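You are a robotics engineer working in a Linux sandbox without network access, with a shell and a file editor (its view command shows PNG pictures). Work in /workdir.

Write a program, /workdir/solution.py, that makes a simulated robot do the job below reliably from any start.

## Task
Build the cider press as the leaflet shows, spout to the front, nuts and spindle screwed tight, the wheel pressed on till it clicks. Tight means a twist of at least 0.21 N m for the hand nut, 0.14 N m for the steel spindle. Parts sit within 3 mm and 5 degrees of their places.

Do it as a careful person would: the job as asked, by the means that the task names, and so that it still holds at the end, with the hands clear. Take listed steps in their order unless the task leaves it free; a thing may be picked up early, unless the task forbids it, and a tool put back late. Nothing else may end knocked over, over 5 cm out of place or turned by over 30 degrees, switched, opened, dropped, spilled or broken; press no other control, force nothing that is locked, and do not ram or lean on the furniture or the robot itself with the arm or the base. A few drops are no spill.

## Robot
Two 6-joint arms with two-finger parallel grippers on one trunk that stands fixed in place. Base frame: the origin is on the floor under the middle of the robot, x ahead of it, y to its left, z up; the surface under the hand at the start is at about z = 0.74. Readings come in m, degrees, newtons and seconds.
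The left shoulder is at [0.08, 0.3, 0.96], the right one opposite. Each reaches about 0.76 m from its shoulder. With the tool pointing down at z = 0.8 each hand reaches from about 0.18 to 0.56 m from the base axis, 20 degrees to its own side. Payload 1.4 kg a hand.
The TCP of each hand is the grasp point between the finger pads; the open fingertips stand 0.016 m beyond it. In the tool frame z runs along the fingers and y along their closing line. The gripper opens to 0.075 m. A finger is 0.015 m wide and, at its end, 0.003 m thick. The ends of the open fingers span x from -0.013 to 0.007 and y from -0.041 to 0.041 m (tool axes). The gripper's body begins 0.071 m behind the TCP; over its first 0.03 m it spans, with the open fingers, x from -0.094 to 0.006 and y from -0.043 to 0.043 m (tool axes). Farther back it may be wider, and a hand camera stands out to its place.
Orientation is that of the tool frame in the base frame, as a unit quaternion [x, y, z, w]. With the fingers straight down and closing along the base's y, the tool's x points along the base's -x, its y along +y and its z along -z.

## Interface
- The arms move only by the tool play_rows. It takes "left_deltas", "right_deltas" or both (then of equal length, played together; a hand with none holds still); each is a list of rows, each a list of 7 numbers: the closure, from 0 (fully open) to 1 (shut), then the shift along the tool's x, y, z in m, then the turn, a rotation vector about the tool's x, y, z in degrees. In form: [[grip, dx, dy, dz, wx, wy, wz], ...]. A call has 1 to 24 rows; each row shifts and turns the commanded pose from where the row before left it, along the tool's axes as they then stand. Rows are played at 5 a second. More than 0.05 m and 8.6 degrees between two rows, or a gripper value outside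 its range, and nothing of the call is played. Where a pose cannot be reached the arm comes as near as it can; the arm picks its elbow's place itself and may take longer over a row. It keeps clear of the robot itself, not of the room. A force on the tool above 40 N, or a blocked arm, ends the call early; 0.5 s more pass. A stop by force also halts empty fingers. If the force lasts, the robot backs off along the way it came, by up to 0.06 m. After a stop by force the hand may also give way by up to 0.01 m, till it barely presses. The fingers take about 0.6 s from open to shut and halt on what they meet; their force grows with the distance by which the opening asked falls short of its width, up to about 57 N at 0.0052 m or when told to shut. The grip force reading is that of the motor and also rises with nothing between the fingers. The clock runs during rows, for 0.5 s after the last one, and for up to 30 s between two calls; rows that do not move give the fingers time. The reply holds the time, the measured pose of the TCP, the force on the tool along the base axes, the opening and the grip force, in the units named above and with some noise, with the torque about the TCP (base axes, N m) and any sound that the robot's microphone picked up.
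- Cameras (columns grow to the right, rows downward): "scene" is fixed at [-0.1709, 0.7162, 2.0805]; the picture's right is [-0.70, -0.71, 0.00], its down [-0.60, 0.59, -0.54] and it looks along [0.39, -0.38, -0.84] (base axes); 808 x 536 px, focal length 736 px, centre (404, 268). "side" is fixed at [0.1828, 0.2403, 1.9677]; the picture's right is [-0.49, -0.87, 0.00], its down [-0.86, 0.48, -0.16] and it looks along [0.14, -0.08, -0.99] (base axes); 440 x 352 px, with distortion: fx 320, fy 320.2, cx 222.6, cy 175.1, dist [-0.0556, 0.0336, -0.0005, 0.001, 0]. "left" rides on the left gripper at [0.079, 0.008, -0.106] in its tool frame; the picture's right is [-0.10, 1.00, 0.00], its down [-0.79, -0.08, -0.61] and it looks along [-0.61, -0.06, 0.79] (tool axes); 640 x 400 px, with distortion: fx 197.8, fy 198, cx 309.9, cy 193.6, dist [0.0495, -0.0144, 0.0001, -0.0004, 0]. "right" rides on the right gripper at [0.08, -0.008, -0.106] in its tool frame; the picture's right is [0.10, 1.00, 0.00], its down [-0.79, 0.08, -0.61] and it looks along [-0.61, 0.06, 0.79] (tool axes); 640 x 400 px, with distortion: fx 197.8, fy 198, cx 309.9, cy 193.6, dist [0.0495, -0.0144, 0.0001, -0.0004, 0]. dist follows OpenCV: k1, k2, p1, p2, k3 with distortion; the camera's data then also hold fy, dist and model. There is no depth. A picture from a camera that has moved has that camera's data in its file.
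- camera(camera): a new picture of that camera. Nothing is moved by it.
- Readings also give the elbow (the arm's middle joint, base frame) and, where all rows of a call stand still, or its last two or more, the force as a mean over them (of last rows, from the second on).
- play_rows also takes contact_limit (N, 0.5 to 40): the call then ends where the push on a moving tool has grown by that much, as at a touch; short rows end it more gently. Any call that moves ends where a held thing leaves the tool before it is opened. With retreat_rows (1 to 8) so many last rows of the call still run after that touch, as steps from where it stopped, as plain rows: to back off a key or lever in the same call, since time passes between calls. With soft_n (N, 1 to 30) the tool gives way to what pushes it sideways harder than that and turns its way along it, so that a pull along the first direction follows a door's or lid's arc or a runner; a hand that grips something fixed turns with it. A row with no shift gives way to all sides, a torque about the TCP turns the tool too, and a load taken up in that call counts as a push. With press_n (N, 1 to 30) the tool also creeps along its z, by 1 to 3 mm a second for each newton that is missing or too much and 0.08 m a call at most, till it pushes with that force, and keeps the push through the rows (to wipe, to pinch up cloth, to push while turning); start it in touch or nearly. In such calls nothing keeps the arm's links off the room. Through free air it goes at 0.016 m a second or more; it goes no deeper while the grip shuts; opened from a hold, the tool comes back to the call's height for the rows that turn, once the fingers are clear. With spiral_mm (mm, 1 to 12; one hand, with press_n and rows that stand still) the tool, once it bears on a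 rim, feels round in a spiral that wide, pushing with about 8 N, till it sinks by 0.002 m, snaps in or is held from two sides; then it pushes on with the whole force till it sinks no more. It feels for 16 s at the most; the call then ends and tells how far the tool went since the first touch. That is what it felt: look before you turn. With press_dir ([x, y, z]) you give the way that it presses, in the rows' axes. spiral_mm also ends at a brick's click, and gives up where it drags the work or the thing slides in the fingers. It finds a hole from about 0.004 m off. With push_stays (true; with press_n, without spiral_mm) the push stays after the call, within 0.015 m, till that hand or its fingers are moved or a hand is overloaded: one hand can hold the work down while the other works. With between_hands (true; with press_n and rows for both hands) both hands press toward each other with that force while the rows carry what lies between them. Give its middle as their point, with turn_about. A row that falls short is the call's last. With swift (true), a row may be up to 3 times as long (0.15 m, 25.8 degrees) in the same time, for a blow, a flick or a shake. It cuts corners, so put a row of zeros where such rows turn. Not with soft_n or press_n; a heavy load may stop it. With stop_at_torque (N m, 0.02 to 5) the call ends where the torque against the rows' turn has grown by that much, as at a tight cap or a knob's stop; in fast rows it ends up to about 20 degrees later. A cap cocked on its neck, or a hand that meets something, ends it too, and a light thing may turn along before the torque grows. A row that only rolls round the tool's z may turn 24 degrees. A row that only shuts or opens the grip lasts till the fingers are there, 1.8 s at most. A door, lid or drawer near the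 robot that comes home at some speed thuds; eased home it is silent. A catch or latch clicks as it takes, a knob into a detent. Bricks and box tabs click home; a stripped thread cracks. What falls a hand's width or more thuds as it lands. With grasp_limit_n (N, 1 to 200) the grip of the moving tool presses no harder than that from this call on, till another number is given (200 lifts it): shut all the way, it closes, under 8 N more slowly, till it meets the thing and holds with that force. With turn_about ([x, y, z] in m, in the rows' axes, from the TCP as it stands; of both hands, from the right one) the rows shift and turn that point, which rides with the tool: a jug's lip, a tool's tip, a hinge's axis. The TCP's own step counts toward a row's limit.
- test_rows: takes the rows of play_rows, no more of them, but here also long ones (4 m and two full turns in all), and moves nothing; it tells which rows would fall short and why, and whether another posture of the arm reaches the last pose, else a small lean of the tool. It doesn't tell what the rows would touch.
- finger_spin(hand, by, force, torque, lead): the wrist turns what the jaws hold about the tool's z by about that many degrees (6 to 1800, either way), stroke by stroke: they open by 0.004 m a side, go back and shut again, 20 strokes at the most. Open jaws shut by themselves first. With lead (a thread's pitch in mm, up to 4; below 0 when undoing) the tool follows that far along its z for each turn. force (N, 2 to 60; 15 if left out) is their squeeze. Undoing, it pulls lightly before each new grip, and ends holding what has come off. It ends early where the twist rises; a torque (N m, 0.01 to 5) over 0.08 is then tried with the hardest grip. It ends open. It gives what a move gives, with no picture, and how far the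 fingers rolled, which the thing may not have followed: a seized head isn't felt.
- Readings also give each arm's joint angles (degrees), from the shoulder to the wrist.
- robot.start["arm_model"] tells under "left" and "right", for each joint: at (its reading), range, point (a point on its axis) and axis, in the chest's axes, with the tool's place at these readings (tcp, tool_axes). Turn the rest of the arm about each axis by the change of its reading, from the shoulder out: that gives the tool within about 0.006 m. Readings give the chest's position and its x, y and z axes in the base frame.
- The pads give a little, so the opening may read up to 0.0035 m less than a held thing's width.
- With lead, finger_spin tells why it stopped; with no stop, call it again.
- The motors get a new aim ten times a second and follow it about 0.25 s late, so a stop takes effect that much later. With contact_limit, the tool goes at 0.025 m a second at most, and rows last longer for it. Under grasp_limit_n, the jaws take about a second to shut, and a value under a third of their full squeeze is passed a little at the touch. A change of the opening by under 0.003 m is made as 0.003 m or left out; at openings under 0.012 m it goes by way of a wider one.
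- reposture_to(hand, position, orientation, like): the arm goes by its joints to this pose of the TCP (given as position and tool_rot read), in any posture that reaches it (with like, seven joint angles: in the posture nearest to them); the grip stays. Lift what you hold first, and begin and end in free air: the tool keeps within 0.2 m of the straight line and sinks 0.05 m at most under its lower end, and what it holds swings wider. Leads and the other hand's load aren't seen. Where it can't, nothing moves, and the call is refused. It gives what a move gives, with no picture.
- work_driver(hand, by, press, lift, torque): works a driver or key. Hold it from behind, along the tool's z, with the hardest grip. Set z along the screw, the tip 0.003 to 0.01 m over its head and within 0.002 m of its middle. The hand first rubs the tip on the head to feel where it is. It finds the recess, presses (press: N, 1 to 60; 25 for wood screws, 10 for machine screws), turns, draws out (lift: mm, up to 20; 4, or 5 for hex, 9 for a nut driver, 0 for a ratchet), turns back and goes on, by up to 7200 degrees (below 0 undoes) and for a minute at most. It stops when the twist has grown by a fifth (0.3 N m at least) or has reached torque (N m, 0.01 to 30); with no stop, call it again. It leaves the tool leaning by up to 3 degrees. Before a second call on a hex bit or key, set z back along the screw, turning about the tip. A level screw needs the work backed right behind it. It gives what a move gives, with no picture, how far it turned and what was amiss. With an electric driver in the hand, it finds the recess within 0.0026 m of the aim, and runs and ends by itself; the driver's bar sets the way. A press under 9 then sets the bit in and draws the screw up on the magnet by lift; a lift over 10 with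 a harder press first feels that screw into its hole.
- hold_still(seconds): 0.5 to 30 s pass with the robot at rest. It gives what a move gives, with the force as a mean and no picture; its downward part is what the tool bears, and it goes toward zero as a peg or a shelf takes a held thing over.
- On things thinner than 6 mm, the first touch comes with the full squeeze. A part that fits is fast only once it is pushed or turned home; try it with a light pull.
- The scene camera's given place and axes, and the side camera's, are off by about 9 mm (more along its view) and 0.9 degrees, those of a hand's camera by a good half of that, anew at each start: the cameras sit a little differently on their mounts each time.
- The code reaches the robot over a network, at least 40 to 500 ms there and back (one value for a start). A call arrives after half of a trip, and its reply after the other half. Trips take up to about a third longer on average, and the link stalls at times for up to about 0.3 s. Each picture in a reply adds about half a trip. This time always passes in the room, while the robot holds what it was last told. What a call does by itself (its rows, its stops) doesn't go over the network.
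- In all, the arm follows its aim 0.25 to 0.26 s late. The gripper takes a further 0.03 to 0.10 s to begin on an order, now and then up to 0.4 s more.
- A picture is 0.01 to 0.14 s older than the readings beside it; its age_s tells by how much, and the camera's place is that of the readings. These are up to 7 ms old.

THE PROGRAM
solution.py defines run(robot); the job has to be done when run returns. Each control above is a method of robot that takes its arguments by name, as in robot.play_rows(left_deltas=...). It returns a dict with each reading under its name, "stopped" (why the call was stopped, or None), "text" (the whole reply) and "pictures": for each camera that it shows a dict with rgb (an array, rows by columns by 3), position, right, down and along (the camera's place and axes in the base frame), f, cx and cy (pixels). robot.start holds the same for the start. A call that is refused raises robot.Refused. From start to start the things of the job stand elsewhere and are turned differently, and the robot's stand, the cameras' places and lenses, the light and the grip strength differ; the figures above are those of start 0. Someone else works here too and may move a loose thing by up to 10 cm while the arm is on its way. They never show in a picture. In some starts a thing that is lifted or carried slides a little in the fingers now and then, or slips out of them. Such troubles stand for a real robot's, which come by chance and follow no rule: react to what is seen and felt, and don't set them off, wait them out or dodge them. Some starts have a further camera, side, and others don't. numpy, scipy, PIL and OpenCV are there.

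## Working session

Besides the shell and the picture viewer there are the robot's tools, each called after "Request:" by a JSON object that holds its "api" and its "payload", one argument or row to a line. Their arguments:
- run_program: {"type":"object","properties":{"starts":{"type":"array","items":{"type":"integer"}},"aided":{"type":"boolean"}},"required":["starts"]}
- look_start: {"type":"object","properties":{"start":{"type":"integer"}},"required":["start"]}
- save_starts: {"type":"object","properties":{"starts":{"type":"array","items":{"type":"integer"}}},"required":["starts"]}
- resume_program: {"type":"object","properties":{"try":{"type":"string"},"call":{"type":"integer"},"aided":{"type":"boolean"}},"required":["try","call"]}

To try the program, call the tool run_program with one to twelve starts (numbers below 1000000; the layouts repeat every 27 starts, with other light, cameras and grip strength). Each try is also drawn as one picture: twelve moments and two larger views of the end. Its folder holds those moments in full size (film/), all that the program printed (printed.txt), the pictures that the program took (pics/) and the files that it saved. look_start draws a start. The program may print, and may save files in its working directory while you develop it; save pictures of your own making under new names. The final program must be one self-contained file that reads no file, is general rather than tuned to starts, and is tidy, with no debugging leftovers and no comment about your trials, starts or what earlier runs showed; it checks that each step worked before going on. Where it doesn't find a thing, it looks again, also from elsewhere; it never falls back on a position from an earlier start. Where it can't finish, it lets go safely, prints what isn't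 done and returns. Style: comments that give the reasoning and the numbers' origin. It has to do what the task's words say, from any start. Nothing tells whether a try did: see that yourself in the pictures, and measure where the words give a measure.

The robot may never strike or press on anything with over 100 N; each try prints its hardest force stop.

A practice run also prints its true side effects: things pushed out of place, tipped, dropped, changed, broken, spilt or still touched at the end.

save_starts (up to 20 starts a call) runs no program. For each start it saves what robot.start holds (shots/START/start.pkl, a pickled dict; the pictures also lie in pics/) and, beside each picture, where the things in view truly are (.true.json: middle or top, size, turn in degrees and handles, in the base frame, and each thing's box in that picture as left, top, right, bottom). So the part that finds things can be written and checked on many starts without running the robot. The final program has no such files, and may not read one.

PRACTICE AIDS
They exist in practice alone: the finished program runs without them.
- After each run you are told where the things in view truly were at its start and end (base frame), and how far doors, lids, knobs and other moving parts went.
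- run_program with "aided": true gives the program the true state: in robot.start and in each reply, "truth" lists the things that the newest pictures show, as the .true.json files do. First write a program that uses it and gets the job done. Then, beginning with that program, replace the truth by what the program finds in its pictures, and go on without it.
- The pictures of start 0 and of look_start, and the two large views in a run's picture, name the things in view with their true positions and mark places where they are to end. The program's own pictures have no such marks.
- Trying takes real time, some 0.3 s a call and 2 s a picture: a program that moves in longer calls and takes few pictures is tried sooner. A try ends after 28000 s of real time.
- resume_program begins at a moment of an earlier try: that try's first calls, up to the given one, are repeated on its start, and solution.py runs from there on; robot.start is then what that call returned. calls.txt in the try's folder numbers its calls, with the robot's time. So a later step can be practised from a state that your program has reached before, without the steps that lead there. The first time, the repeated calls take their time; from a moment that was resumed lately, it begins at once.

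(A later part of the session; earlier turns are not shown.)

```bash
cd /workdir/dev/src; cat 60_world.py 65_search.py 70_routes.py
```

```text
# --------------------------------------------------------------------------------------
# What is believed about arms and things: one Kalman filter, fed with the edges in pictures.
# --------------------------------------------------------------------------------------

# How far a thing's pose may be off, as a step along and about upright axes through its middle.
SEEN_FROM_AFAR = (0.005, 0.005, 0.0001, 0.05, 0.05, 5)
ROLLING = (0.005, 0.005, 0.003, 8, 8, 8)
NUDGED = (0.002, 0.002, 0, 0, 0, 1.5)
SET_DOWN = (0.002, 0.002, 0.0001, 0.05, 0.05, 3)
CREEP = (0.0004, 0.0004, 0, 0, 0, 0.2)
ASKEW = (0.002, 0.002, 0.003, 2, 2, 2)
SEATED = (0.0006, 0.0006, 0.0004, 0.5, 0.5, 0.8)
# The same in the tool's axes: the pads set the closing line, the rest can slide and swing.
GRIPPED = np.array([0.001, 0.0003, 0.001, 0.6, 2.5, 0.6])
# What a single picture gets wrong about any shape, however many edge points it has.
FIT_ERROR = np.diag(np.array([0.00015, 0.00015, 0.00015, 0.08, 0.08, 0.08]) ** 2)


def spread_of(pose):
    """How far off a thing may be that was found at this pose.  One that does not stand upright may lean in any way."""
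    return SEEN_FROM_AFAR if pose[2, 2] > 0.99 else ROLLING


class Thing:
    """A thing with its pose, which is given in the tool's axes while an arm holds it."""

    def __init__(self, kind, slot):
        self.kind, self.slot, self.pose, self.holder = kind, slot, None, None
        self.seated, self.lost = False, False
        # How many points of its outline the last picture should show, and the share that it did show.
        self.points, self.match = 0, 0.0
        # In how many pictures running it should have been plain to see, and was not.
        self.misses = 0
        # The share that bears its pose out.  Steel on the grey table shows the fewest edges.
        self.least = 0.35 if kind.shape.stuff[0] == STEEL else 0.45

    def place(self):
        return self.pose if self.holder is None else self.holder.tool() @ self.pose

    def middle(self):
        return apply(self.place(), self.kind.shape.middle)

    def confirmed(self):
        return self.points > 0 and self.match > self.least


class Shot:
    """A hand camera's picture with the robot as it stood."""

    def __init__(self, arm, other):
        self.arm, self.joints, self.width = arm, arm.joints, round(arm.width / MM)
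        self.picture = Picture(arm.robot.camera(camera=arm.hand)["pictures"][arm.hand])
        self.other = other.outline()

    def aim(self):
        """Bring the picture's pose up to date with the calibration.  Returns the robot as a scene."""
        self.picture.pose = self.arm.camera(self.joints)
        return [(hand_shape(self.width), self.arm.tool(self.joints))] + self.other


class World:
    def __init__(self, arms):
        self.arms, self.things, self.rng = arms, [], np.random.default_rng(0)
        self.slots = dict(zip(arms, np.arange(2 * len(ERROR_SPREAD)).reshape(2, -1)))
        self.cov = np.diag(np.tile(ERROR_SPREAD, 2) ** 2)
        self.last_joints = {arm: arm.joints for arm in arms}

    def other(self, arm):
        return self.arms[1 - self.arms.index(arm)]

    def all_of(self, kind):
        return [thing for thing in self.things if thing.kind is kind]

    def scene(self, without=()):
        return [(thing.kind.shape, thing.place()) for thing in self.things if thing not in without]

    def add(self, kind, pose, spread, on=None):
        self.things.append(Thing(kind, np.arange(6) + len(self.cov)))
        self.cov = np.pad(self.cov, (0, 6))
        self.put(self.things[-1], pose, spread, on=on)
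        return self.things[-1]

    def put(self, thing, pose, spread, holder=None, on=None):
        """Start afresh with a thing's pose: lying, held by an arm, or sitting on another thing."""
        if thing.holder is not None:
            thing.holder.held = None
        if holder is not None:
            holder.held = thing
        thing.pose, thing.holder = pose, holder
        carry, source = (np.zeros((6, 6)), thing) if on is None else (carry_step(inverse(pose) @ on.pose), on)
        self.cov[thing.slot] = carry @ self.cov[source.slot]
        self.cov[:, thing.slot] = self.cov[:, source.slot] @ carry.T
        self.loosen(thing, spread)

    def loosen(self, thing, spread, riders=()):
        """Allow for a thing having moved: a held one about the TCP, a lying one about its middle, with its riders."""
        about = np.eye(4) if thing.holder is not None else shift(*thing.middle())
        carry = np.vstack([carry_step(inverse(each.pose) @ about) * spread for each in (thing, *riders)])
        slots = np.concatenate([each.slot for each in (thing, *riders)])
        self.cov[np.ix_(slots, slots)] += carry @ carry.T

    def tie(self, thing, on, off, spread):
        """Take in that a thing sits on another, within `spread` of a place from which it seems to be `off`."""
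        tie = np.zeros((6, len(self.cov)))
        tie[:, thing.slot], tie[:, on.slot] = np.eye(6), -carry_step(inverse(thing.pose) @ on.pose)
        gain = self.cov @ tie.T @ np.linalg.inv(tie @ self.cov @ tie.T + np.diag(spread) ** 2)
        self._change(-gain @ off)
        self.cov -= gain @ tie @ self.cov

    def anchor(self, thing):
        """From now on measure all places from this fixed thing, since a common error of all does no harm."""
        tie = self.cov[:, thing.slot]
        self.cov -= tie @ np.linalg.solve(tie[thing.slot] + np.diag(np.repeat([1e-9, 1e-4], 3)), tie.T)

    def _forget(self, arm, errors, kept):
        slot = self.slots[arm][errors]
        arm.errors[errors] *= kept
        self.cov[slot] *= np.reshape(kept, (-1, 1))
        self.cov[:, slot] *= kept
        self.cov[slot, slot] += (1 - kept ** 2) * ERROR_SPREAD[errors] ** 2

    def _wander(self, arm, joints):
        """The unexplained rest of an arm's error is forgotten over about 15 degrees of travel, its play sooner."""
        turns = np.abs(joints - self.last_joints[arm])
        kept = np.exp(-(size(turns) + 0.3) / 15)
        self._forget(arm, WANDER, kept)
        self._forget(arm, LOOSE, 0.9 * kept * np.exp(-turns / 1.5))
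        self.last_joints[arm] = joints

    def _drift(self, arm, place, joints):
        """How each error of an arm moves its tool or camera, as steps in the base frame."""
        nudges = np.vstack([0 * ERROR_SPREAD, np.diag(ERROR_SPREAD * 0.01)])
        poses = place(np.tile(joints, (len(nudges), 1)), arm.errors + nudges)
        drift = np.zeros((6, len(self.cov)))
        drift[:, self.slots[arm]] = to_step(poses[1:] @ inverse(poses[0])).T / (ERROR_SPREAD * 0.01)
        return drift

    def _ties(self, shot):
        """For each thing, and last for the fingers: how the filter's numbers move it against the camera."""
        camera = self._drift(shot.arm, shot.arm.camera, shot.joints)
        tools = {arm: self._drift(arm, arm.tool, shot.joints if arm is shot.arm else arm.joints) for arm in self.arms}
        ties = []
        for thing in self.things:
            ties.append(carry_step(inverse(thing.place())) @ (tools.get(thing.holder, 0) - camera))
            ties[-1][:, thing.slot] += np.eye(6)
        return ties + [carry_step(inverse(shot.arm.tool(shot.joints))) @ (tools[shot.arm] - camera)]

    def _change(self, change):
        for arm in self.arms:
            arm.errors = arm.errors + change[self.slots[arm]]
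        for thing in self.things:
            thing.pose = thing.pose @ from_step(change[thing.slot])

    def steer(self, shot, base):
        """Match the base's plate by its colour while an arm is still too far off for edges.

        Poses are drawn from what the filter allows, then again and again from round the best of them.
        Returns whether wood was found within the plate's outline and none beside it.
        """
        picture, robot = shot.picture, shot.aim()
        picture.balance(robot)
        wood = (2 * stuff_layers(picture)[WOOD] - 1) * picture.uncovered(robot)
        view, points, signs = inverse(picture.pose) @ base.pose, [], []
        for inward in (-25, -12, -4, 4, 12, 40):
            corners = oblong(inward - PLATE[0], PLATE[0] - inward, inward - PLATE[1], PLATE[1] - inward) * MM
            for one, other in zip(corners, np.roll(corners, 1, 0)):
                # A side that faces the camera ends at the table, the others at the plate's top.
                height = PLATE_TOP * MM * ((inverse(view)[:2, 3] - one) @ (one + other) < 0)
                points += [(*point, height) for point in np.linspace(one, other, 8, endpoint=False)]
                signs += [np.sign(inward)] * 8
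        tie = self._ties(shot)[self.things.index(base)]
        allowed = tie @ self.cov @ tie.T
        best = self.rng.multivariate_normal(np.zeros(6), allowed, 100)
        for _ in range(12):
            steps = self.rng.multivariate_normal(best.mean(0), 1.7 * np.cov(best.T), 1000)
            pixels = picture.pixels(apply(view @ from_step(steps), points))
            shown = picture.sample(pixels, wood) * picture.inside(pixels) * signs
            score = shown.mean(1) - 0.004 * (steps @ np.linalg.inv(allowed) * steps).sum(1)
            best = steps[np.argsort(-score)[:80]]
        if score.max() < 0.55:
            return False
        rough = 2 * np.cov(best.T) + np.diag(np.array([0.001, 0.001, 0.001, 0.3, 0.3, 0.3]) ** 2)
        self._change(self.cov @ tie.T @ np.linalg.solve(allowed + rough, best.mean(0)))
        return True

    def _match(self, shot, index, tie, wider=1):
        allowed = wider ** 2 * (1.5 * tie @ self.cov @ tie.T + 4 * FIT_ERROR)
        return Match(shot.picture, self.scene() + shot.aim(), index, allowed, self.rng)

    def _correct(self, tie, match, error):
        gain = match.gain(self.cov, tie, error)
        self._change(gain @ match.pull)
        self.cov -= gain @ match.firm @ tie @ self.cov
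        self.cov = (self.cov + self.cov.T) / 2

    def absorb(self, shot, only=None):
        """Correct arms and things by a picture, the plainest first.  What it does not bear out is left as it is."""
        arm, other = shot.arm, self.other(shot.arm)
        self._wander(arm, shot.joints)
        self._wander(other, other.joints)
        shot.picture.balance(self.scene() + shot.aim())
        ties = self._ties(shot)
        fingers = self._match(shot, len(self.things), ties[-1])
        if fingers.share > 0.6 and only is None:
            self._correct(ties[-1], fingers, 9 * FIT_ERROR)
        sizes = [thing.kind.shape.radius / size(thing.middle() - shot.picture.pose[:3, 3]) for thing in self.things]
        for index in sorted(range(len(sizes)), key=lambda k: -sizes[k] * self.things[k].least ** 6):
            thing = self.things[index]
            if only not in (None, thing):
                continue
            if sizes[index] < 0.05:
                thing.points = 0
                continue
            match = self._match(shot, index, ties[index])
            if match.points > 30 and match.share < 0.8 and (thing.kind is BASE or thing.holder is arm):
                # The base cannot move, so the arm has; a held part may have slid in the fingers.
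                again = self._match(shot, index, ties[index], 3)
                if again.share > max(match.share + 0.15, 0.7):
                    match = again
                    if thing.kind is BASE:
                        self.cov[self.slots[arm][-12:], self.slots[arm][-12:]] += 4 * ERROR_SPREAD[-12:] ** 2
                    else:
                        self.loosen(thing, 2 * GRIPPED)
            thing.points, thing.match = match.points, match.share
            if thing.confirmed():
                self._correct(ties[index], match, FIT_ERROR)
                thing.misses = 0
            elif match.points > 50 and match.share < 0.3:
                thing.misses += 1
        shot.aim()

    def look(self, arm):
        shot = Shot(arm, self.other(arm))
        self.absorb(shot)
        return shot
# --------------------------------------------------------------------------------------
# Finding things anywhere on the table, from pictures laid out as if seen from above.
# --------------------------------------------------------------------------------------

CELL = 0.003
# A chart reaches this far beyond where things are sought: half the beam and its surroundings.
RIM = 0.165


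def pattern(shape, rest):
    """Points to know a lying shape by: on its upper edges (with their directions), within it, and beside it."""
    corners = apply(rest, shape.corners)
    x, y = np.meshgrid(*(np.arange(corners[:, k].min() - 0.012, corners[:, k].max() + 0.012, 0.0015) for k in (0, 1)),
                       indexing="ij")
    above = shift(z=TABLE_Z + 4)
    rays = unit(np.stack([x, y, np.full(x.shape, -4.0)], -1).reshape(-1, 3))
    depth = first_hits(above, rays, [(shape, moved(rest, TABLE_Z * UP))])[0]
    height = np.maximum(4 + depth * rays[:, 2], 0).reshape(x.shape).astype(np.float32)
    top = cv2.dilate(height, np.ones((3, 3)))
    slope = [cv2.GaussianBlur(part, (0, 0), 1) for part in np.gradient(height)]
    brink = (top - height > 0.0035) & (np.hypot(*slope) > 0.0005)
    beside = (cv2.dilate(height, np.ones((13, 13))) > 0.002) & (cv2.dilate(height, np.ones((7, 7))) < 0.002)
    rng = np.random.default_rng(0)

    def some(mask, count, *columns):
        return rng.permutation(np.stack([column[mask] for column in columns], 1))[:count]

    within = rng.permutation(apply(rest, shape.cloud))[:20]
    return (some(brink, 130, x, y, top, np.degrees(np.arctan2(slope[1], slope[0]))),
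            np.vstack([some(cv2.erode(height, np.ones((3, 3))) > 0.002, 40, x, y, height), within]),
            some(beside, 50, x, y, np.minimum(cv2.dilate(height, np.ones((13, 13))), 0.03) / 2))


def propped(shape, pose, scene):
    """A lying shape that pokes into other things, tipped up about its far end till it rests on them."""
    points = apply(pose, shape.cloud)
    inside = gaps_to(points, scene, 0.001) < -0.001
    if inside.any():
        end = points[size(points - points[inside].mean(0)).argmax()]
        axis = unit(np.cross(points[inside].mean(0) - end, UP))
        for angle in range(2, 50, 2):
            tipping = shift(*end) @ from_step(np.r_[0, 0, 0, angle * axis]) @ shift(*-end)
            if gaps_to(apply(tipping, points), scene, 0.001).min() > -0.001:
                return tipping @ pose
    return pose


class Chart:
    """A stretch of table as several pictures show it, at any height.  Known things are left blank."""

    def __init__(self, shots, known, middle, half):
        self.x, self.y = (np.arange(middle[k] - half[k] - RIM, middle[k] + half[k] + RIM, CELL) for k in (0, 1))
        self.shots, self.sources, self.levels = shots, [], {}
        for shot in shots:
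            layers = {HIDDEN: shot.picture.uncovered(known + shot.aim()), **stuff_layers(shot.picture)}
            self.sources.append((shot.picture, layers))

    def level(self, stuff, height):
        """At this height: how much each cell looks like the stuff, and the edges there as a doubled angle."""
        height = round(height / 0.005) * 0.005 if height < 0.035 else round(height / 0.015) * 0.015
        if (stuff, height) not in self.levels:
            sums, total = 0, 0.15
            x, y = np.meshgrid(self.x[::4], self.y[::4], indexing="ij")
            for picture, layers in self.sources:
                seen = apply(inverse(picture.pose), np.stack([x, y, np.full(x.shape, TABLE_Z + height)], -1))
                coarse = np.dstack([picture.pixels(seen), (0.3 / size(seen)) ** 3 * (seen[..., 2] > 0.05)])
                fine = cv2.warpAffine(coarse.astype(np.float32), np.eye(2, 3) * 4, (len(self.y), len(self.x)))
                weight = fine[..., 2] * picture.inside(fine[..., :2]) * picture.sample(fine[..., :2], layers[HIDDEN])
                look = picture.sample(fine[..., :2], layers[stuff])
                along_x, along_y = (cv2.Sobel(look, -1, k, 1 - k) / 4 for k in (0, 1))
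                square = along_x ** 2 + along_y ** 2
                edges = np.stack([along_x ** 2 - along_y ** 2, 2 * along_x * along_y]) / (square + 0.08)
                sums = sums + weight * np.vstack([[square / (square + 0.15) if stuff == STEEL else look], edges])
                total = total + weight
            self.levels[stuff, height] = sums / total
        return self.levels[stuff, height]

    def scores(self, shape, rest, yaws):
        """For each yaw, how well a shape that lies in this way matches with its origin at each cell."""
        brink, within, beside = pattern(shape, rest)
        rim = int(RIM / CELL)
        for yaw in yaws:
            score = 0
            for points, share in ((brink, None), (within, 1), (beside, -1)):
                for point, (i, j) in zip(points, np.round(apply(turn_z(yaw), points[:, :3])[:, :2] / CELL).astype(int)):
                    layers = self.level(shape.stuff[0], point[2])[:, rim + i:i - rim, rim + j:j - rim]
                    if share is None:
                        angle = np.radians(2 * (point[3] + yaw))
                        score += layers[1] * float(np.cos(angle) / len(points))
                        score += layers[2] * float(np.sin(angle) / len(points))
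                    else:
                        score += layers[0] * (share / len(points))
            yield score

    def ranking(self, kind, rests, known):
        """Poses at which a kind of thing may lie, the best match first, off the places that known things take up."""
        rim = int(RIM / CELL)
        cells = np.stack(np.meshgrid(self.x, self.y, TABLE_Z, indexing="ij"), -1)[:, :, 0]
        props = gaps_to(cells.reshape(-1, 3) + 0.005 * UP, known, 0.01).reshape(cells.shape[:2]) < 0.01
        cells, sought, scores, poses = cells[rim:-rim, rim:-rim], BOWL if kind is PAN else kind, [], []
        for rest in rests:
            period = 360 / sought.turns if rest[2, 2] > 0.99 else 360
            # From one yaw to the next the thing's far end moves by about three cells.
            count = 1 if period <= 360 / ROUND else int(np.ceil(period * kind.shape.radius / 0.5))
            yaws = np.arange(count) * period / count
            for yaw, score in zip(yaws, self.scores(sought.shape, rest, yaws)):
                poses.append(turn_z(yaw) @ rest)
                if kind is SPINDLE and rest is not kind.rests[0]:
                    # It can lean so steeply only with its collar on something.
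                    i, j = np.round(apply(poses[-1], kind.grips[0].pose[:3, 3])[:2] / CELL).astype(int)
                    score = score - ~props[rim + i:i - rim, rim + j:j - rim]
                scores.append(score)
        left, which = np.max(scores, 0), np.argmax(scores, 0)
        middles = cells + apply(np.array(poses), [kind.shape.middle])[which, 0] * [1, 1, 0]
        for shape, pose in known:
            left -= (np.abs(apply(inverse(pose), middles) - shape.middle) < 0.7 * shape.half)[..., :2].all(-1) \
                * (size(middles - apply(pose, shape.middle)) < shape.radius + 0.03) * (shape is not BASE.shape)
        while True:
            cell = np.unravel_index(left.argmax(), left.shape)
            pose = poses[which[cell]]
            if kind is PAN:
                # The spout is too small a part of the pan to be matched with the rest.
                yaws = np.arange(0, 360, 3)
                pose = turn_z(yaws[np.argmax([spout[cell] for spout in self.scores(SPOUT, kind.rests[0], yaws)])])
            pose = moved(pose, cells[cell])
            yield propped(kind.shape, pose, known) if kind is SPINDLE else pose
            left = left - (size(middles - middles[cell]) < 0.012 + 0.1 * kind.shape.radius)

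    def try_out(self, kind, pose, known, rng):
        """Fit a guess to the edges in the nearest pictures: the share of its outline that they bear out, and the pose."""
        middle = apply(pose, kind.shape.middle)
        carry = carry_step(inverse(pose) @ shift(*middle)) * spread_of(pose)
        cov, error, borne, points = carry @ carry.T, 25 * FIT_ERROR, 0, 20
        shots = [shot for shot in self.shots if shot.picture.inside(shot.picture.pixels(apply(inverse(shot.picture.pose), middle)))]
        shots = sorted(shots, key=lambda shot: size(shot.picture.pose[:3, 3] - middle))[:6]
        for k, shot in enumerate(2 * shots):
            match = Match(shot.picture, [(kind.shape, pose)] + known + shot.aim(), 0, 1.5 * cov + error, rng)
            if match.share > 0.35:
                gain = match.gain(cov, np.eye(6), error)
                pose, cov = pose @ from_step(gain @ match.pull), cov - gain @ match.firm @ cov
            if k >= len(shots):
                borne, points = borne + match.share * match.points, points + match.points
        return borne / points, pose

    def likely(self, kind, rests, known, rng):
        """Where a kind of thing may lie: pairs of share and pose, the best first.  The chart alone is easily misled."""
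        guesses, least = [], 4 if len(rests) > 1 else 1
        for pose in itertools.islice(self.ranking(kind, rests, known), 20 if kind is SPINDLE else 8):
            guesses.append(self.try_out(kind, pose, known, rng))
            if len(guesses) >= least and max(share for share, _ in guesses) > 0.75:
                break
        return sorted(guesses, key=lambda guess: -guess[0])
# --------------------------------------------------------------------------------------
# Keeping clear: of the table, the things, the other arm and the robot's own stand.
# --------------------------------------------------------------------------------------

STAND_FRONT = 0.13


def clearance(arm, joints, opening, scene, extra=0.0, carried=None):
    """For each posture the least free room, as a share of the room wanted there; under 0 is a collision.

    The room wanted grows from 1.5 mm at the fingertips, which the camera watches, to 9 mm at the rest of
    the arm, and is at least `extra`.  `carried` is a shape with its pose in the tool's axes.
    """
    fingers = finger_points(round(opening / MM))
    cloud = np.zeros((0, 3)) if carried is None else apply(carried[1], carried[0].cloud)
    radii = np.r_[BALLS[:, 4] * MM, fingers[:, 3], np.zeros(len(cloud))]
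    wanted = np.r_[np.full(len(BALLS), 9 * MM), 1.5 * MM + 1.2 * fingers[:, 3], np.full(len(cloud), 2 * MM)]
    on_hand = np.r_[BALLS[:, 0] == 6, np.ones(len(radii) - len(BALLS), bool)]
    shares = []
    for chunk in np.array_split(np.arange(len(joints)), 1 + len(joints) // 120):
        links = arm.links(joints[chunk])
        points = np.concatenate([balls_at(links), apply(links[-1], np.vstack([fingers[:, :3], cloud]))], 1)
        room = np.maximum(wanted, np.broadcast_to(extra, len(joints))[chunk, None])
        gaps = np.where(on_hand, np.minimum(points[..., 2] - arm.floor, points[..., 0] - STAND_FRONT), 1)
        for upper in np.flatnonzero(BALLS[:, 0] == 1):
            gaps = np.minimum(gaps, np.where(on_hand, size(points - points[:, [upper]]) - radii[upper], 1))
        flat, within = points.reshape(-1, 3), (radii + 2.5 * room).ravel()
        for shape, pose in scene:
            close = np.flatnonzero(((flat - apply(pose, shape.middle)) ** 2).sum(1) < (shape.radius + within) ** 2)
            if len(close):
                found = shape.distances(apply(inverse(pose), flat[close]), within[close])
                gaps.ravel()[close] = np.minimum(gaps.ravel()[close], found)
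        shares.append(np.minimum((gaps - radii) / room, 2.5).min(1))
    return np.concatenate(shares)


def leaning(place, heading, tilt, roll=0.0):
    """A tool that leans from straight down toward a heading; with roll 0 its camera is underneath."""
    return moved(turn_z(heading) @ turn_y(180 - tilt) @ turn_z(roll), place)


def heading_to(hand, place):
    return np.degrees(np.arctan2(*(place - shoulder(hand)[:3, 3])[..., 1::-1].T))


def travel(one, other):
    """Rough measure of the way between two postures, in tens of degrees of a large joint."""
    return size((one - other) * [1, 1, 1, 0.5, 0.5, 0.35]) / 10


def route(arm, goal, scene, opening, spare, rng):
    """Postures that lead to the goal with some room to spare, less only near the two ends.  None if there are none."""
    carried = arm.cargo()
    ends = np.array([arm.joints, goal])
    tools = arm.tool(ends)
    least = np.minimum(clearance(arm, ends, opening, scene, carried=carried) - 0.1, 0.9)

    def is_free(one, other):
        joints = np.linspace(one, other, 4 + int(7 * travel(one, other)))
        steps = to_step((inverse(tools)[:, None] @ arm.tool(joints)).reshape(-1, 4, 4))
        away = (size(steps[:, :3]) + 0.002 * size(steps[:, 3:])).reshape(2, -1)
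        needed = np.minimum(least[:, None] + 15 * np.maximum(away - 0.02, 0), 0.9).min(0)
        extra = spare * np.minimum(away.min(0) / 0.06, 1)
        return all((clearance(arm, joints[k::3], opening, scene, extra[k::3], carried) > needed[k::3]).all()
                   for k in range(3))

    stops = []
    for tool in tools:
        inward = -unit((tool[:3, 3] - shoulder(arm.hand)[:3, 3]) * [1, 1, 0])
        for way in (inward, -tool[:3, 2], np.array([-1.0, 0, 0])):
            stops += [moved(tool, up * UP + back * way) for up, back in
                      ((0.05, 0), (0.13, 0), (0.02, 0.07), (0.07, 0.06), (0.16, 0.08), (0.04, 0.16), (0.22, 0.15))
                      if back or way is inward]
        stops += [moved(tool, 0.035 * turn_z(heading)[:3, 0] + 0.008 * UP) for heading in range(0, 360, 45)]
    blend = ends[0] + rng.random((30, 1)) * (ends[1] - ends[0])
    raised = blend + rng.normal([0, -22, 8, 0, 0, 0], [8, 14, 18, 18, 12, 12], (30, 6))
    nodes = np.vstack([arm.joints_to(np.array(stops)), raised])
    nodes = nodes[np.isfinite(strain(nodes))]
    nodes = np.vstack([ends, nodes[clearance(arm, nodes, opening, scene, spare / 2, carried) > 0.9]])
    # Shortest way first; a leg is checked only when it is about to be used.
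    queue, before = [(0.0, 0.0, 0, 0)], {}
    for _ in range(1500):
        if not queue:
            break
        _, cost, node, last = heapq.heappop(queue)
        if node in before or (node and not is_free(nodes[last], nodes[node])):
            continue
        before[node] = last
        if node == 1:
            path = [1]
            while before[path[-1]]:
                path.append(before[path[-1]])
            return nodes[path[::-1]]
        for k in set(range(len(nodes))) - set(before):
            further = cost + travel(nodes[node], nodes[k]) + 0.5
            heapq.heappush(queue, (further + 2 * travel(nodes[k], goal), further, k, node))
    return None


def viewpoint(arm, target, distance, scene, rng, unlike=(), extra=0.025):
    """A free posture from which the camera sees the target unhidden, unlike the given postures if it can be."""
    count = 500
    # The fingers hide the lower half of the picture; its free part lies round this ray in the tool's axes.
    rays = unit(np.c_[np.full(count, -0.2), rng.uniform(-0.35, 0.35, count), np.ones(count)])
    ahead = arm.mount[:3, 3] + rays * distance * rng.uniform(0.85, 1.2, (count, 1))
    tools = leaning(target, heading_to(arm.hand, target) + rng.uniform(-70, 70, count), rng.uniform(-15, 65, count),
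                    rng.uniform(-95, 95, count)) @ shift(*-ahead.T)
    joints = arm.joints_to(tools)
    cost = strain(joints) + 0.1 * travel(joints, arm.joints) + 0.02 * lean_of(tools @ turn_x(180))
    for seen in unlike:
        cost = cost + 4 * np.exp(-travel(joints, seen) / 3)
    best = np.argsort(cost)[:min(np.isfinite(cost).sum(), 120)]
    if len(best):
        for k in best[clearance(arm, joints[best], WIDEST, scene, extra, arm.cargo()) > 1]:
            eye = arm.camera(joints[k])[:3, 3]
            sight = target - eye
            if first_hits(shift(*eye), unit(sight)[None], scene)[0][0] > size(sight) - 0.03:
                return joints[k]
    return None
```

```bash
cd /workdir/dev/src; cat 75_holds.py 80_survey.py
```

```text
# --------------------------------------------------------------------------------------
# Choosing how to hold a part.  Upright the tool reaches only 0.49 m, so it has to lean, and it
# can lean only about the closing line.  A hold must suit both ends of the part's way.
# --------------------------------------------------------------------------------------

# A hand comes in along its fingers from this far.
STANDOFF = 0.04
# A part is carried to this far above where it meets its seat.
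ABOVE = 0.012
# Above this cost a way is cramped enough to be worth setting the part down for another hold.
AWKWARD = 7.0


@functools.cache
def holds_of(kind):
    """Every way to hold a kind of part: the grip of each, and the tool's pose in the part's frame."""
    turns = (turn_y(np.arange(0, 360, 3))[:, None] @ turn_z(np.array([0, 180]))).reshape(-1, 4, 4)
    return np.repeat(kind.grips, len(turns)), np.concatenate([grip.pose @ turns @ shift(z=-grip.depth) for grip in kind.grips])


def lean_cost(tools):
    """The more a tool leans, the longer is the lever of a downward push on its soft wrist."""
    return 0.3 * (lean_of(tools @ turn_x(180)) / 45) ** 2


def effort(arm, kind, tools, grips, pose, rise, scene, enough=0.55):
    """Cost of each tool pose at a part that has this pose: coming in, backing off, and lifting by `rise`."""
    cost = lean_cost(tools) + [grip.cost / 2 for grip in grips]
    hardest, least = np.zeros(len(tools)), np.full(len(tools), np.inf)
    for back, up in ((0, 0), (STANDOFF, 0), (0, rise), (STANDOFF / 2, 0), (0, rise / 2)):
        left = np.flatnonzero(np.isfinite(hardest) & (least > enough))
        if not len(left):
            break
        joints = arm.joints_to(moved(tools[left] @ shift(z=-back), up * UP))
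        hardest[left] = np.maximum(hardest[left], strain(joints))
        for grip in set(grips[left]):
            own = np.isfinite(hardest[left]) & (grips[left] == grip)
            if own.any():
                room = clearance(arm, joints[own], grip.width if up else grip.opening,
                                 scene + [(kind.shape, pose)] * (not up))
                least[left[own]] = np.minimum(least[left[own]], room)
    return np.where(least > enough, cost + hardest + 2 * np.maximum(1.6 - least, 0) ** 2, np.inf)


class Site:
    """A pose at which an arm takes or leaves a part, with the cost and the part's best turn for each hold."""

    def __init__(self, arm, kind, pose, rise, scene, chosen=None, turns=None):
        grips, holds = holds_of(kind)
        self.arm, self.pose, self.rise = arm, pose, rise
        tools = (pose @ (kind.alike if turns is None else turns))[:, None] @ holds
        # The calibration shifts the joints by a few degrees at most, so the plain model can sort out the rest.
        plain = joints_for(arm.hand, tools)
        worth = ((plain > LOW - 2) & (plain < HIGH + 2)).all(-1) & (plain[..., 2] > STRAIGHT + 0.1)
        turn, hold = np.nonzero(worth if chosen is None else worth & chosen)
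        self.costs = np.full(worth.shape, np.inf)
        self.costs[turn, hold] = effort(arm, kind, tools[turn, hold], grips[hold], pose, rise, scene)
        self.cost, self.turn = self.costs.min(0), self.costs.argmin(0)


class InHand:
    """Stands in for the site at which to take a part that is held already."""

    def __init__(self, thing):
        self.arm, kind = thing.holder, thing.kind
        steps = to_step((thing.pose @ kind.alike[:, None] @ holds_of(kind)[1]).reshape(-1, 4, 4))
        off = (size(steps[:, :3]) + 0.002 * size(steps[:, 3:])).reshape(kind.turns, -1).min(0)
        self.cost = np.where(off == off.min(), 0, np.inf)
# --------------------------------------------------------------------------------------
# Getting about, and getting to know the table.
# --------------------------------------------------------------------------------------

# High up and out to its own side, an arm is in nobody's way or view.
PARKED = {hand: np.array([52 * side, -8, 85, 55, 0, 0]) for hand, side in SIDE.items()}


def missing(thing):
    thing.lost = True
    return Trouble(f"the {thing.kind.name} is not where it was")


class Bench:
    def __init__(self, robot):
        self.arms = [Arm(robot, hand) for hand in SIDE]
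        self.world = World(self.arms)
        self.rng = np.random.default_rng(0)
        # All that is taken for granted of the base: it stands somewhere within reach, about square to the robot.
        self.base = self.world.add(BASE, shift(0.57, 0.05, TABLE_Z), (0.08, 0.14, 0.0001, 0.01, 0.01, 8))

    def look(self, arm):
        return self.world.look(arm)

    def obstacles(self, arm, without=()):
        return self.world.scene([arm.held, *without]) + self.world.other(arm).outline()

    def go(self, arm, joints, opening=None):
        """Go to a posture by a free way, and the more slowly the narrower that is."""
        arm.pin()
        opening = arm.opening if opening is None else opening
        width = max(opening, arm.width) if arm.held is None else arm.width
        for spare, pace in ((0.015, 1.0), (0.008, 0.6), (0.004, 0.35)):
            stops = route(arm, joints, self.obstacles(arm), width, spare, self.rng)
            if stops is not None:
                return arm.follow(stops, pace * (1.0 if arm.held is None else 0.7), opening=opening)
        raise Trouble(f"no free way was found for the {arm.hand} arm")

    def is_parked(self, arm):
        return travel(arm.joints, PARKED[arm.hand]) < 0.5

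    def park(self, arm):
        if not self.is_parked(arm):
            self.go(arm, PARKED[arm.hand])

    def view(self, arm, target, distance, unlike=()):
        """A picture of a place, or None if this arm cannot see it."""
        for farther in (1, 1.2, 1.45):
            joints = viewpoint(arm, np.asarray(target), distance * farther, self.obstacles(arm), self.rng, unlike)
            if joints is not None:
                self.go(arm, joints, WIDEST if arm.held is None else None)
                return Shot(arm, self.world.other(arm))
        return None

    def get_clear(self, arm):
        """After a mishap: open an empty hand and draw it back, then go straight up till there is room."""
        arm.pin(arm.read)
        tool = arm.tool()
        if arm.held is None and arm.opening == 0:
            arm.set_fingers(arm.width + 0.012)
        if arm.held is None and np.isfinite(strain(arm.joints_to(tool @ shift(z=-STANDOFF)))):
            arm.follow(arm.line(tool := tool @ shift(z=-STANDOFF)), 0.3)
        heights = np.arange(0.03, 0.14, 0.01)
        joints = arm.joints_to(moved(tool, heights[:, None] * UP))
        room = clearance(arm, joints, arm.width, self.obstacles(arm), 0.01, arm.cargo())
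        room = np.where(np.isfinite(strain(joints)), np.minimum(room, 1), -np.inf)
        if np.isfinite(room.max()):
            arm.follow(arm.line(arm.tool(joints[room.argmax()])), 0.2, free=False)

    def views_of(self, target, distance, seen):
        """Pictures of a place from ever new sides, by the nearer arm if it can.  `seen` gathers them."""
        for arm in sorted(self.arms, key=lambda arm: size(target - shoulder(arm.hand)[:3, 3]) + (arm.held is not None)):
            for _ in range(3):
                if size(target - shoulder(arm.hand)[:3, 3]) > 0.85 + distance / 2:
                    break
                self.park(self.world.other(arm))
                shot = self.view(arm, target, distance, [shot.joints for shot in seen if shot.arm is arm])
                if shot is None:
                    break
                self.world.absorb(shot)
                seen.append(shot)
                yield shot

    def confirm(self, thing, seen):
        """Whether close pictures show a thing where it is thought to be: one of them plainly, or two fairly."""
        margin = -0.1
        for _ in itertools.islice(self.views_of(thing.middle(), 0.18 + 0.6 * thing.kind.shape.radius, seen), 3):
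            margin += min(thing.points / 30, 1) * (thing.match - thing.least - 0.15)
            if not -0.3 < margin < 0.05:
                break
        return margin >= 0.05

    def find(self, thing):
        """Look for a thing: where it was, then round that place, then all over the table."""
        kind, before, last, shots = thing.kind, thing.pose, thing.middle(), []
        self.world.loosen(thing, NUDGED)
        found = self.confirm(thing, shots)
        for middle, half in ((last, (0.14, 0.14)), (last, (0.2, 0.2)), self.whole_table()):
            if found:
                break
            thing.seated = False
            self.world.put(thing, before, ASKEW)
            if middle is last:
                list(itertools.islice(self.views_of(last * [1, 1, 0] + TABLE_Z * UP, 0.2 + half[0], shots), 2))
            else:
                shots += [shot for arm in self.arms for shot in self.look_over(arm)]
            known = self.world.scene([thing])
            for share, pose in Chart(shots, known, middle, half).likely(kind, kind.rests + kind.falls, known, self.rng)[:2]:
                if not found and share > thing.least:
                    self.world.put(thing, pose, spread_of(pose))
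                    found = self.confirm(thing, shots)
                self.report("find %s %.2f %s tilt %.0f %s" % (kind.name, share, thing.middle().round(3), lean_of(pose), found), thing, None, self.arms[0])
        if not found:
            self.world.put(thing, before, ASKEW)
            raise Trouble(f"the {kind.name} was not found")
        thing.lost, thing.misses = False, 0

    def calibrate(self, arm):
        """Learn an arm's errors from the fixed base, seen in postures as unlike as can be."""
        # The base is still bare, so a picture counts only if it shows nearly all the edges that it should.
        shots, good, usual, self.base.least = [], 0, self.base.least, 0.72
        for _ in range(14):
            target = self.base.pose[:3, 3] + self.rng.normal(0, 0.03 if good else 0.06, 3) * [1, 1, 0]
            shot = self.view(arm, target, 0.43 if good < 2 else 0.38, [shot.joints for shot in shots])
            if shot is not None:
                shots.append(shot)
                if good >= 3 or self.world.steer(shot, self.base):
                    self.world.absorb(shot)
                    good += self.base.confirmed()
            if good == 5:
                self.base.least = usual
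                return shots
        raise Trouble(f"the {arm.hand} camera did not find the base")

    def whole_table(self):
        """Middle and half sizes of the stretch of table round the base that an arm could reach."""
        return self.base.pose[:3, 3] - (0.03, 0, 0), (0.26, 0.64)

    def look_over(self, arm):
        """Pictures of the arm's own half of the table, each so far ahead of the base and to the side of it."""
        shots = []
        self.park(self.world.other(arm))
        for ahead, aside in ((-0.17, 0.05), (-0.13, 0.27), (0.1, 0.25), (0.05, 0.47), (-0.13, 0.47)):
            shot = self.view(arm, self.base.pose[:3, 3] + [ahead, aside * SIDE[arm.hand], 0], 0.37)
            if shot is not None:
                self.world.absorb(shot)
                shots.append(shot)
        return shots

    def add(self, kind, pose):
        if kind is FULL_RACK:
            rack = self.world.add(RACK, pose, SEEN_FROM_AFAR)
            for slot in RACK_SLOTS:
                self.world.add(STAVE, pose @ shift(*slot[:3, 3] * MM), SEATED, on=rack)
        else:
            self.world.add(kind, pose, spread_of(pose))

    def table_outline(self):
        """What is surely table: all that lies between the things.  The spindle may have rolled over the edge."""
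        corners = [apply(thing.pose, thing.kind.shape.corners) for thing in self.world.things if thing.kind is not SPINDLE]
        return ConvexHull(np.vstack(corners)[:, :2]).equations

    def survey(self):
        shots = []
        for arm in self.arms:
            # Back and up is free: the arm came from there, and the rods stand farther out.
            arm.pin(moved(arm.read, (-0.04, 0, 0.11)))
        for arm in self.arms:
            self.park(self.world.other(arm))
            shots += self.calibrate(arm) + self.look_over(arm)
        self.world.anchor(self.base)
        # Steel is grey like the table and known only by edges, so it is sought when the rest can be left out.
        for kinds in ((FULL_RACK, BEAM, HOOP, RING, RAM, WHEEL, CUP, NUT, NUT), (PAN,), (SPINDLE,)):
            chart = Chart(shots, self.world.scene(), *self.whole_table())
            for kind in kinds:
                share, pose = chart.likely(kind, kind.rests, self.world.scene(), self.rng)[0]
                self.add(kind, pose)
                # True finds have shares of about 0.7 to 0.95, false ones up to 0.6.
                self.world.things[-1].lost = share < 0.7 and kind not in (FULL_RACK, CUP)
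                self.report("%s %.2f" % (kind.name, share), None, None, self.arms[0])
            for shot in shots:
                self.world.absorb(shot)
        for thing in self.world.things:
            thing.misses = 0
        for arm in self.arms:
            arm.floor = TABLE_Z
        self.table = self.table_outline()
```

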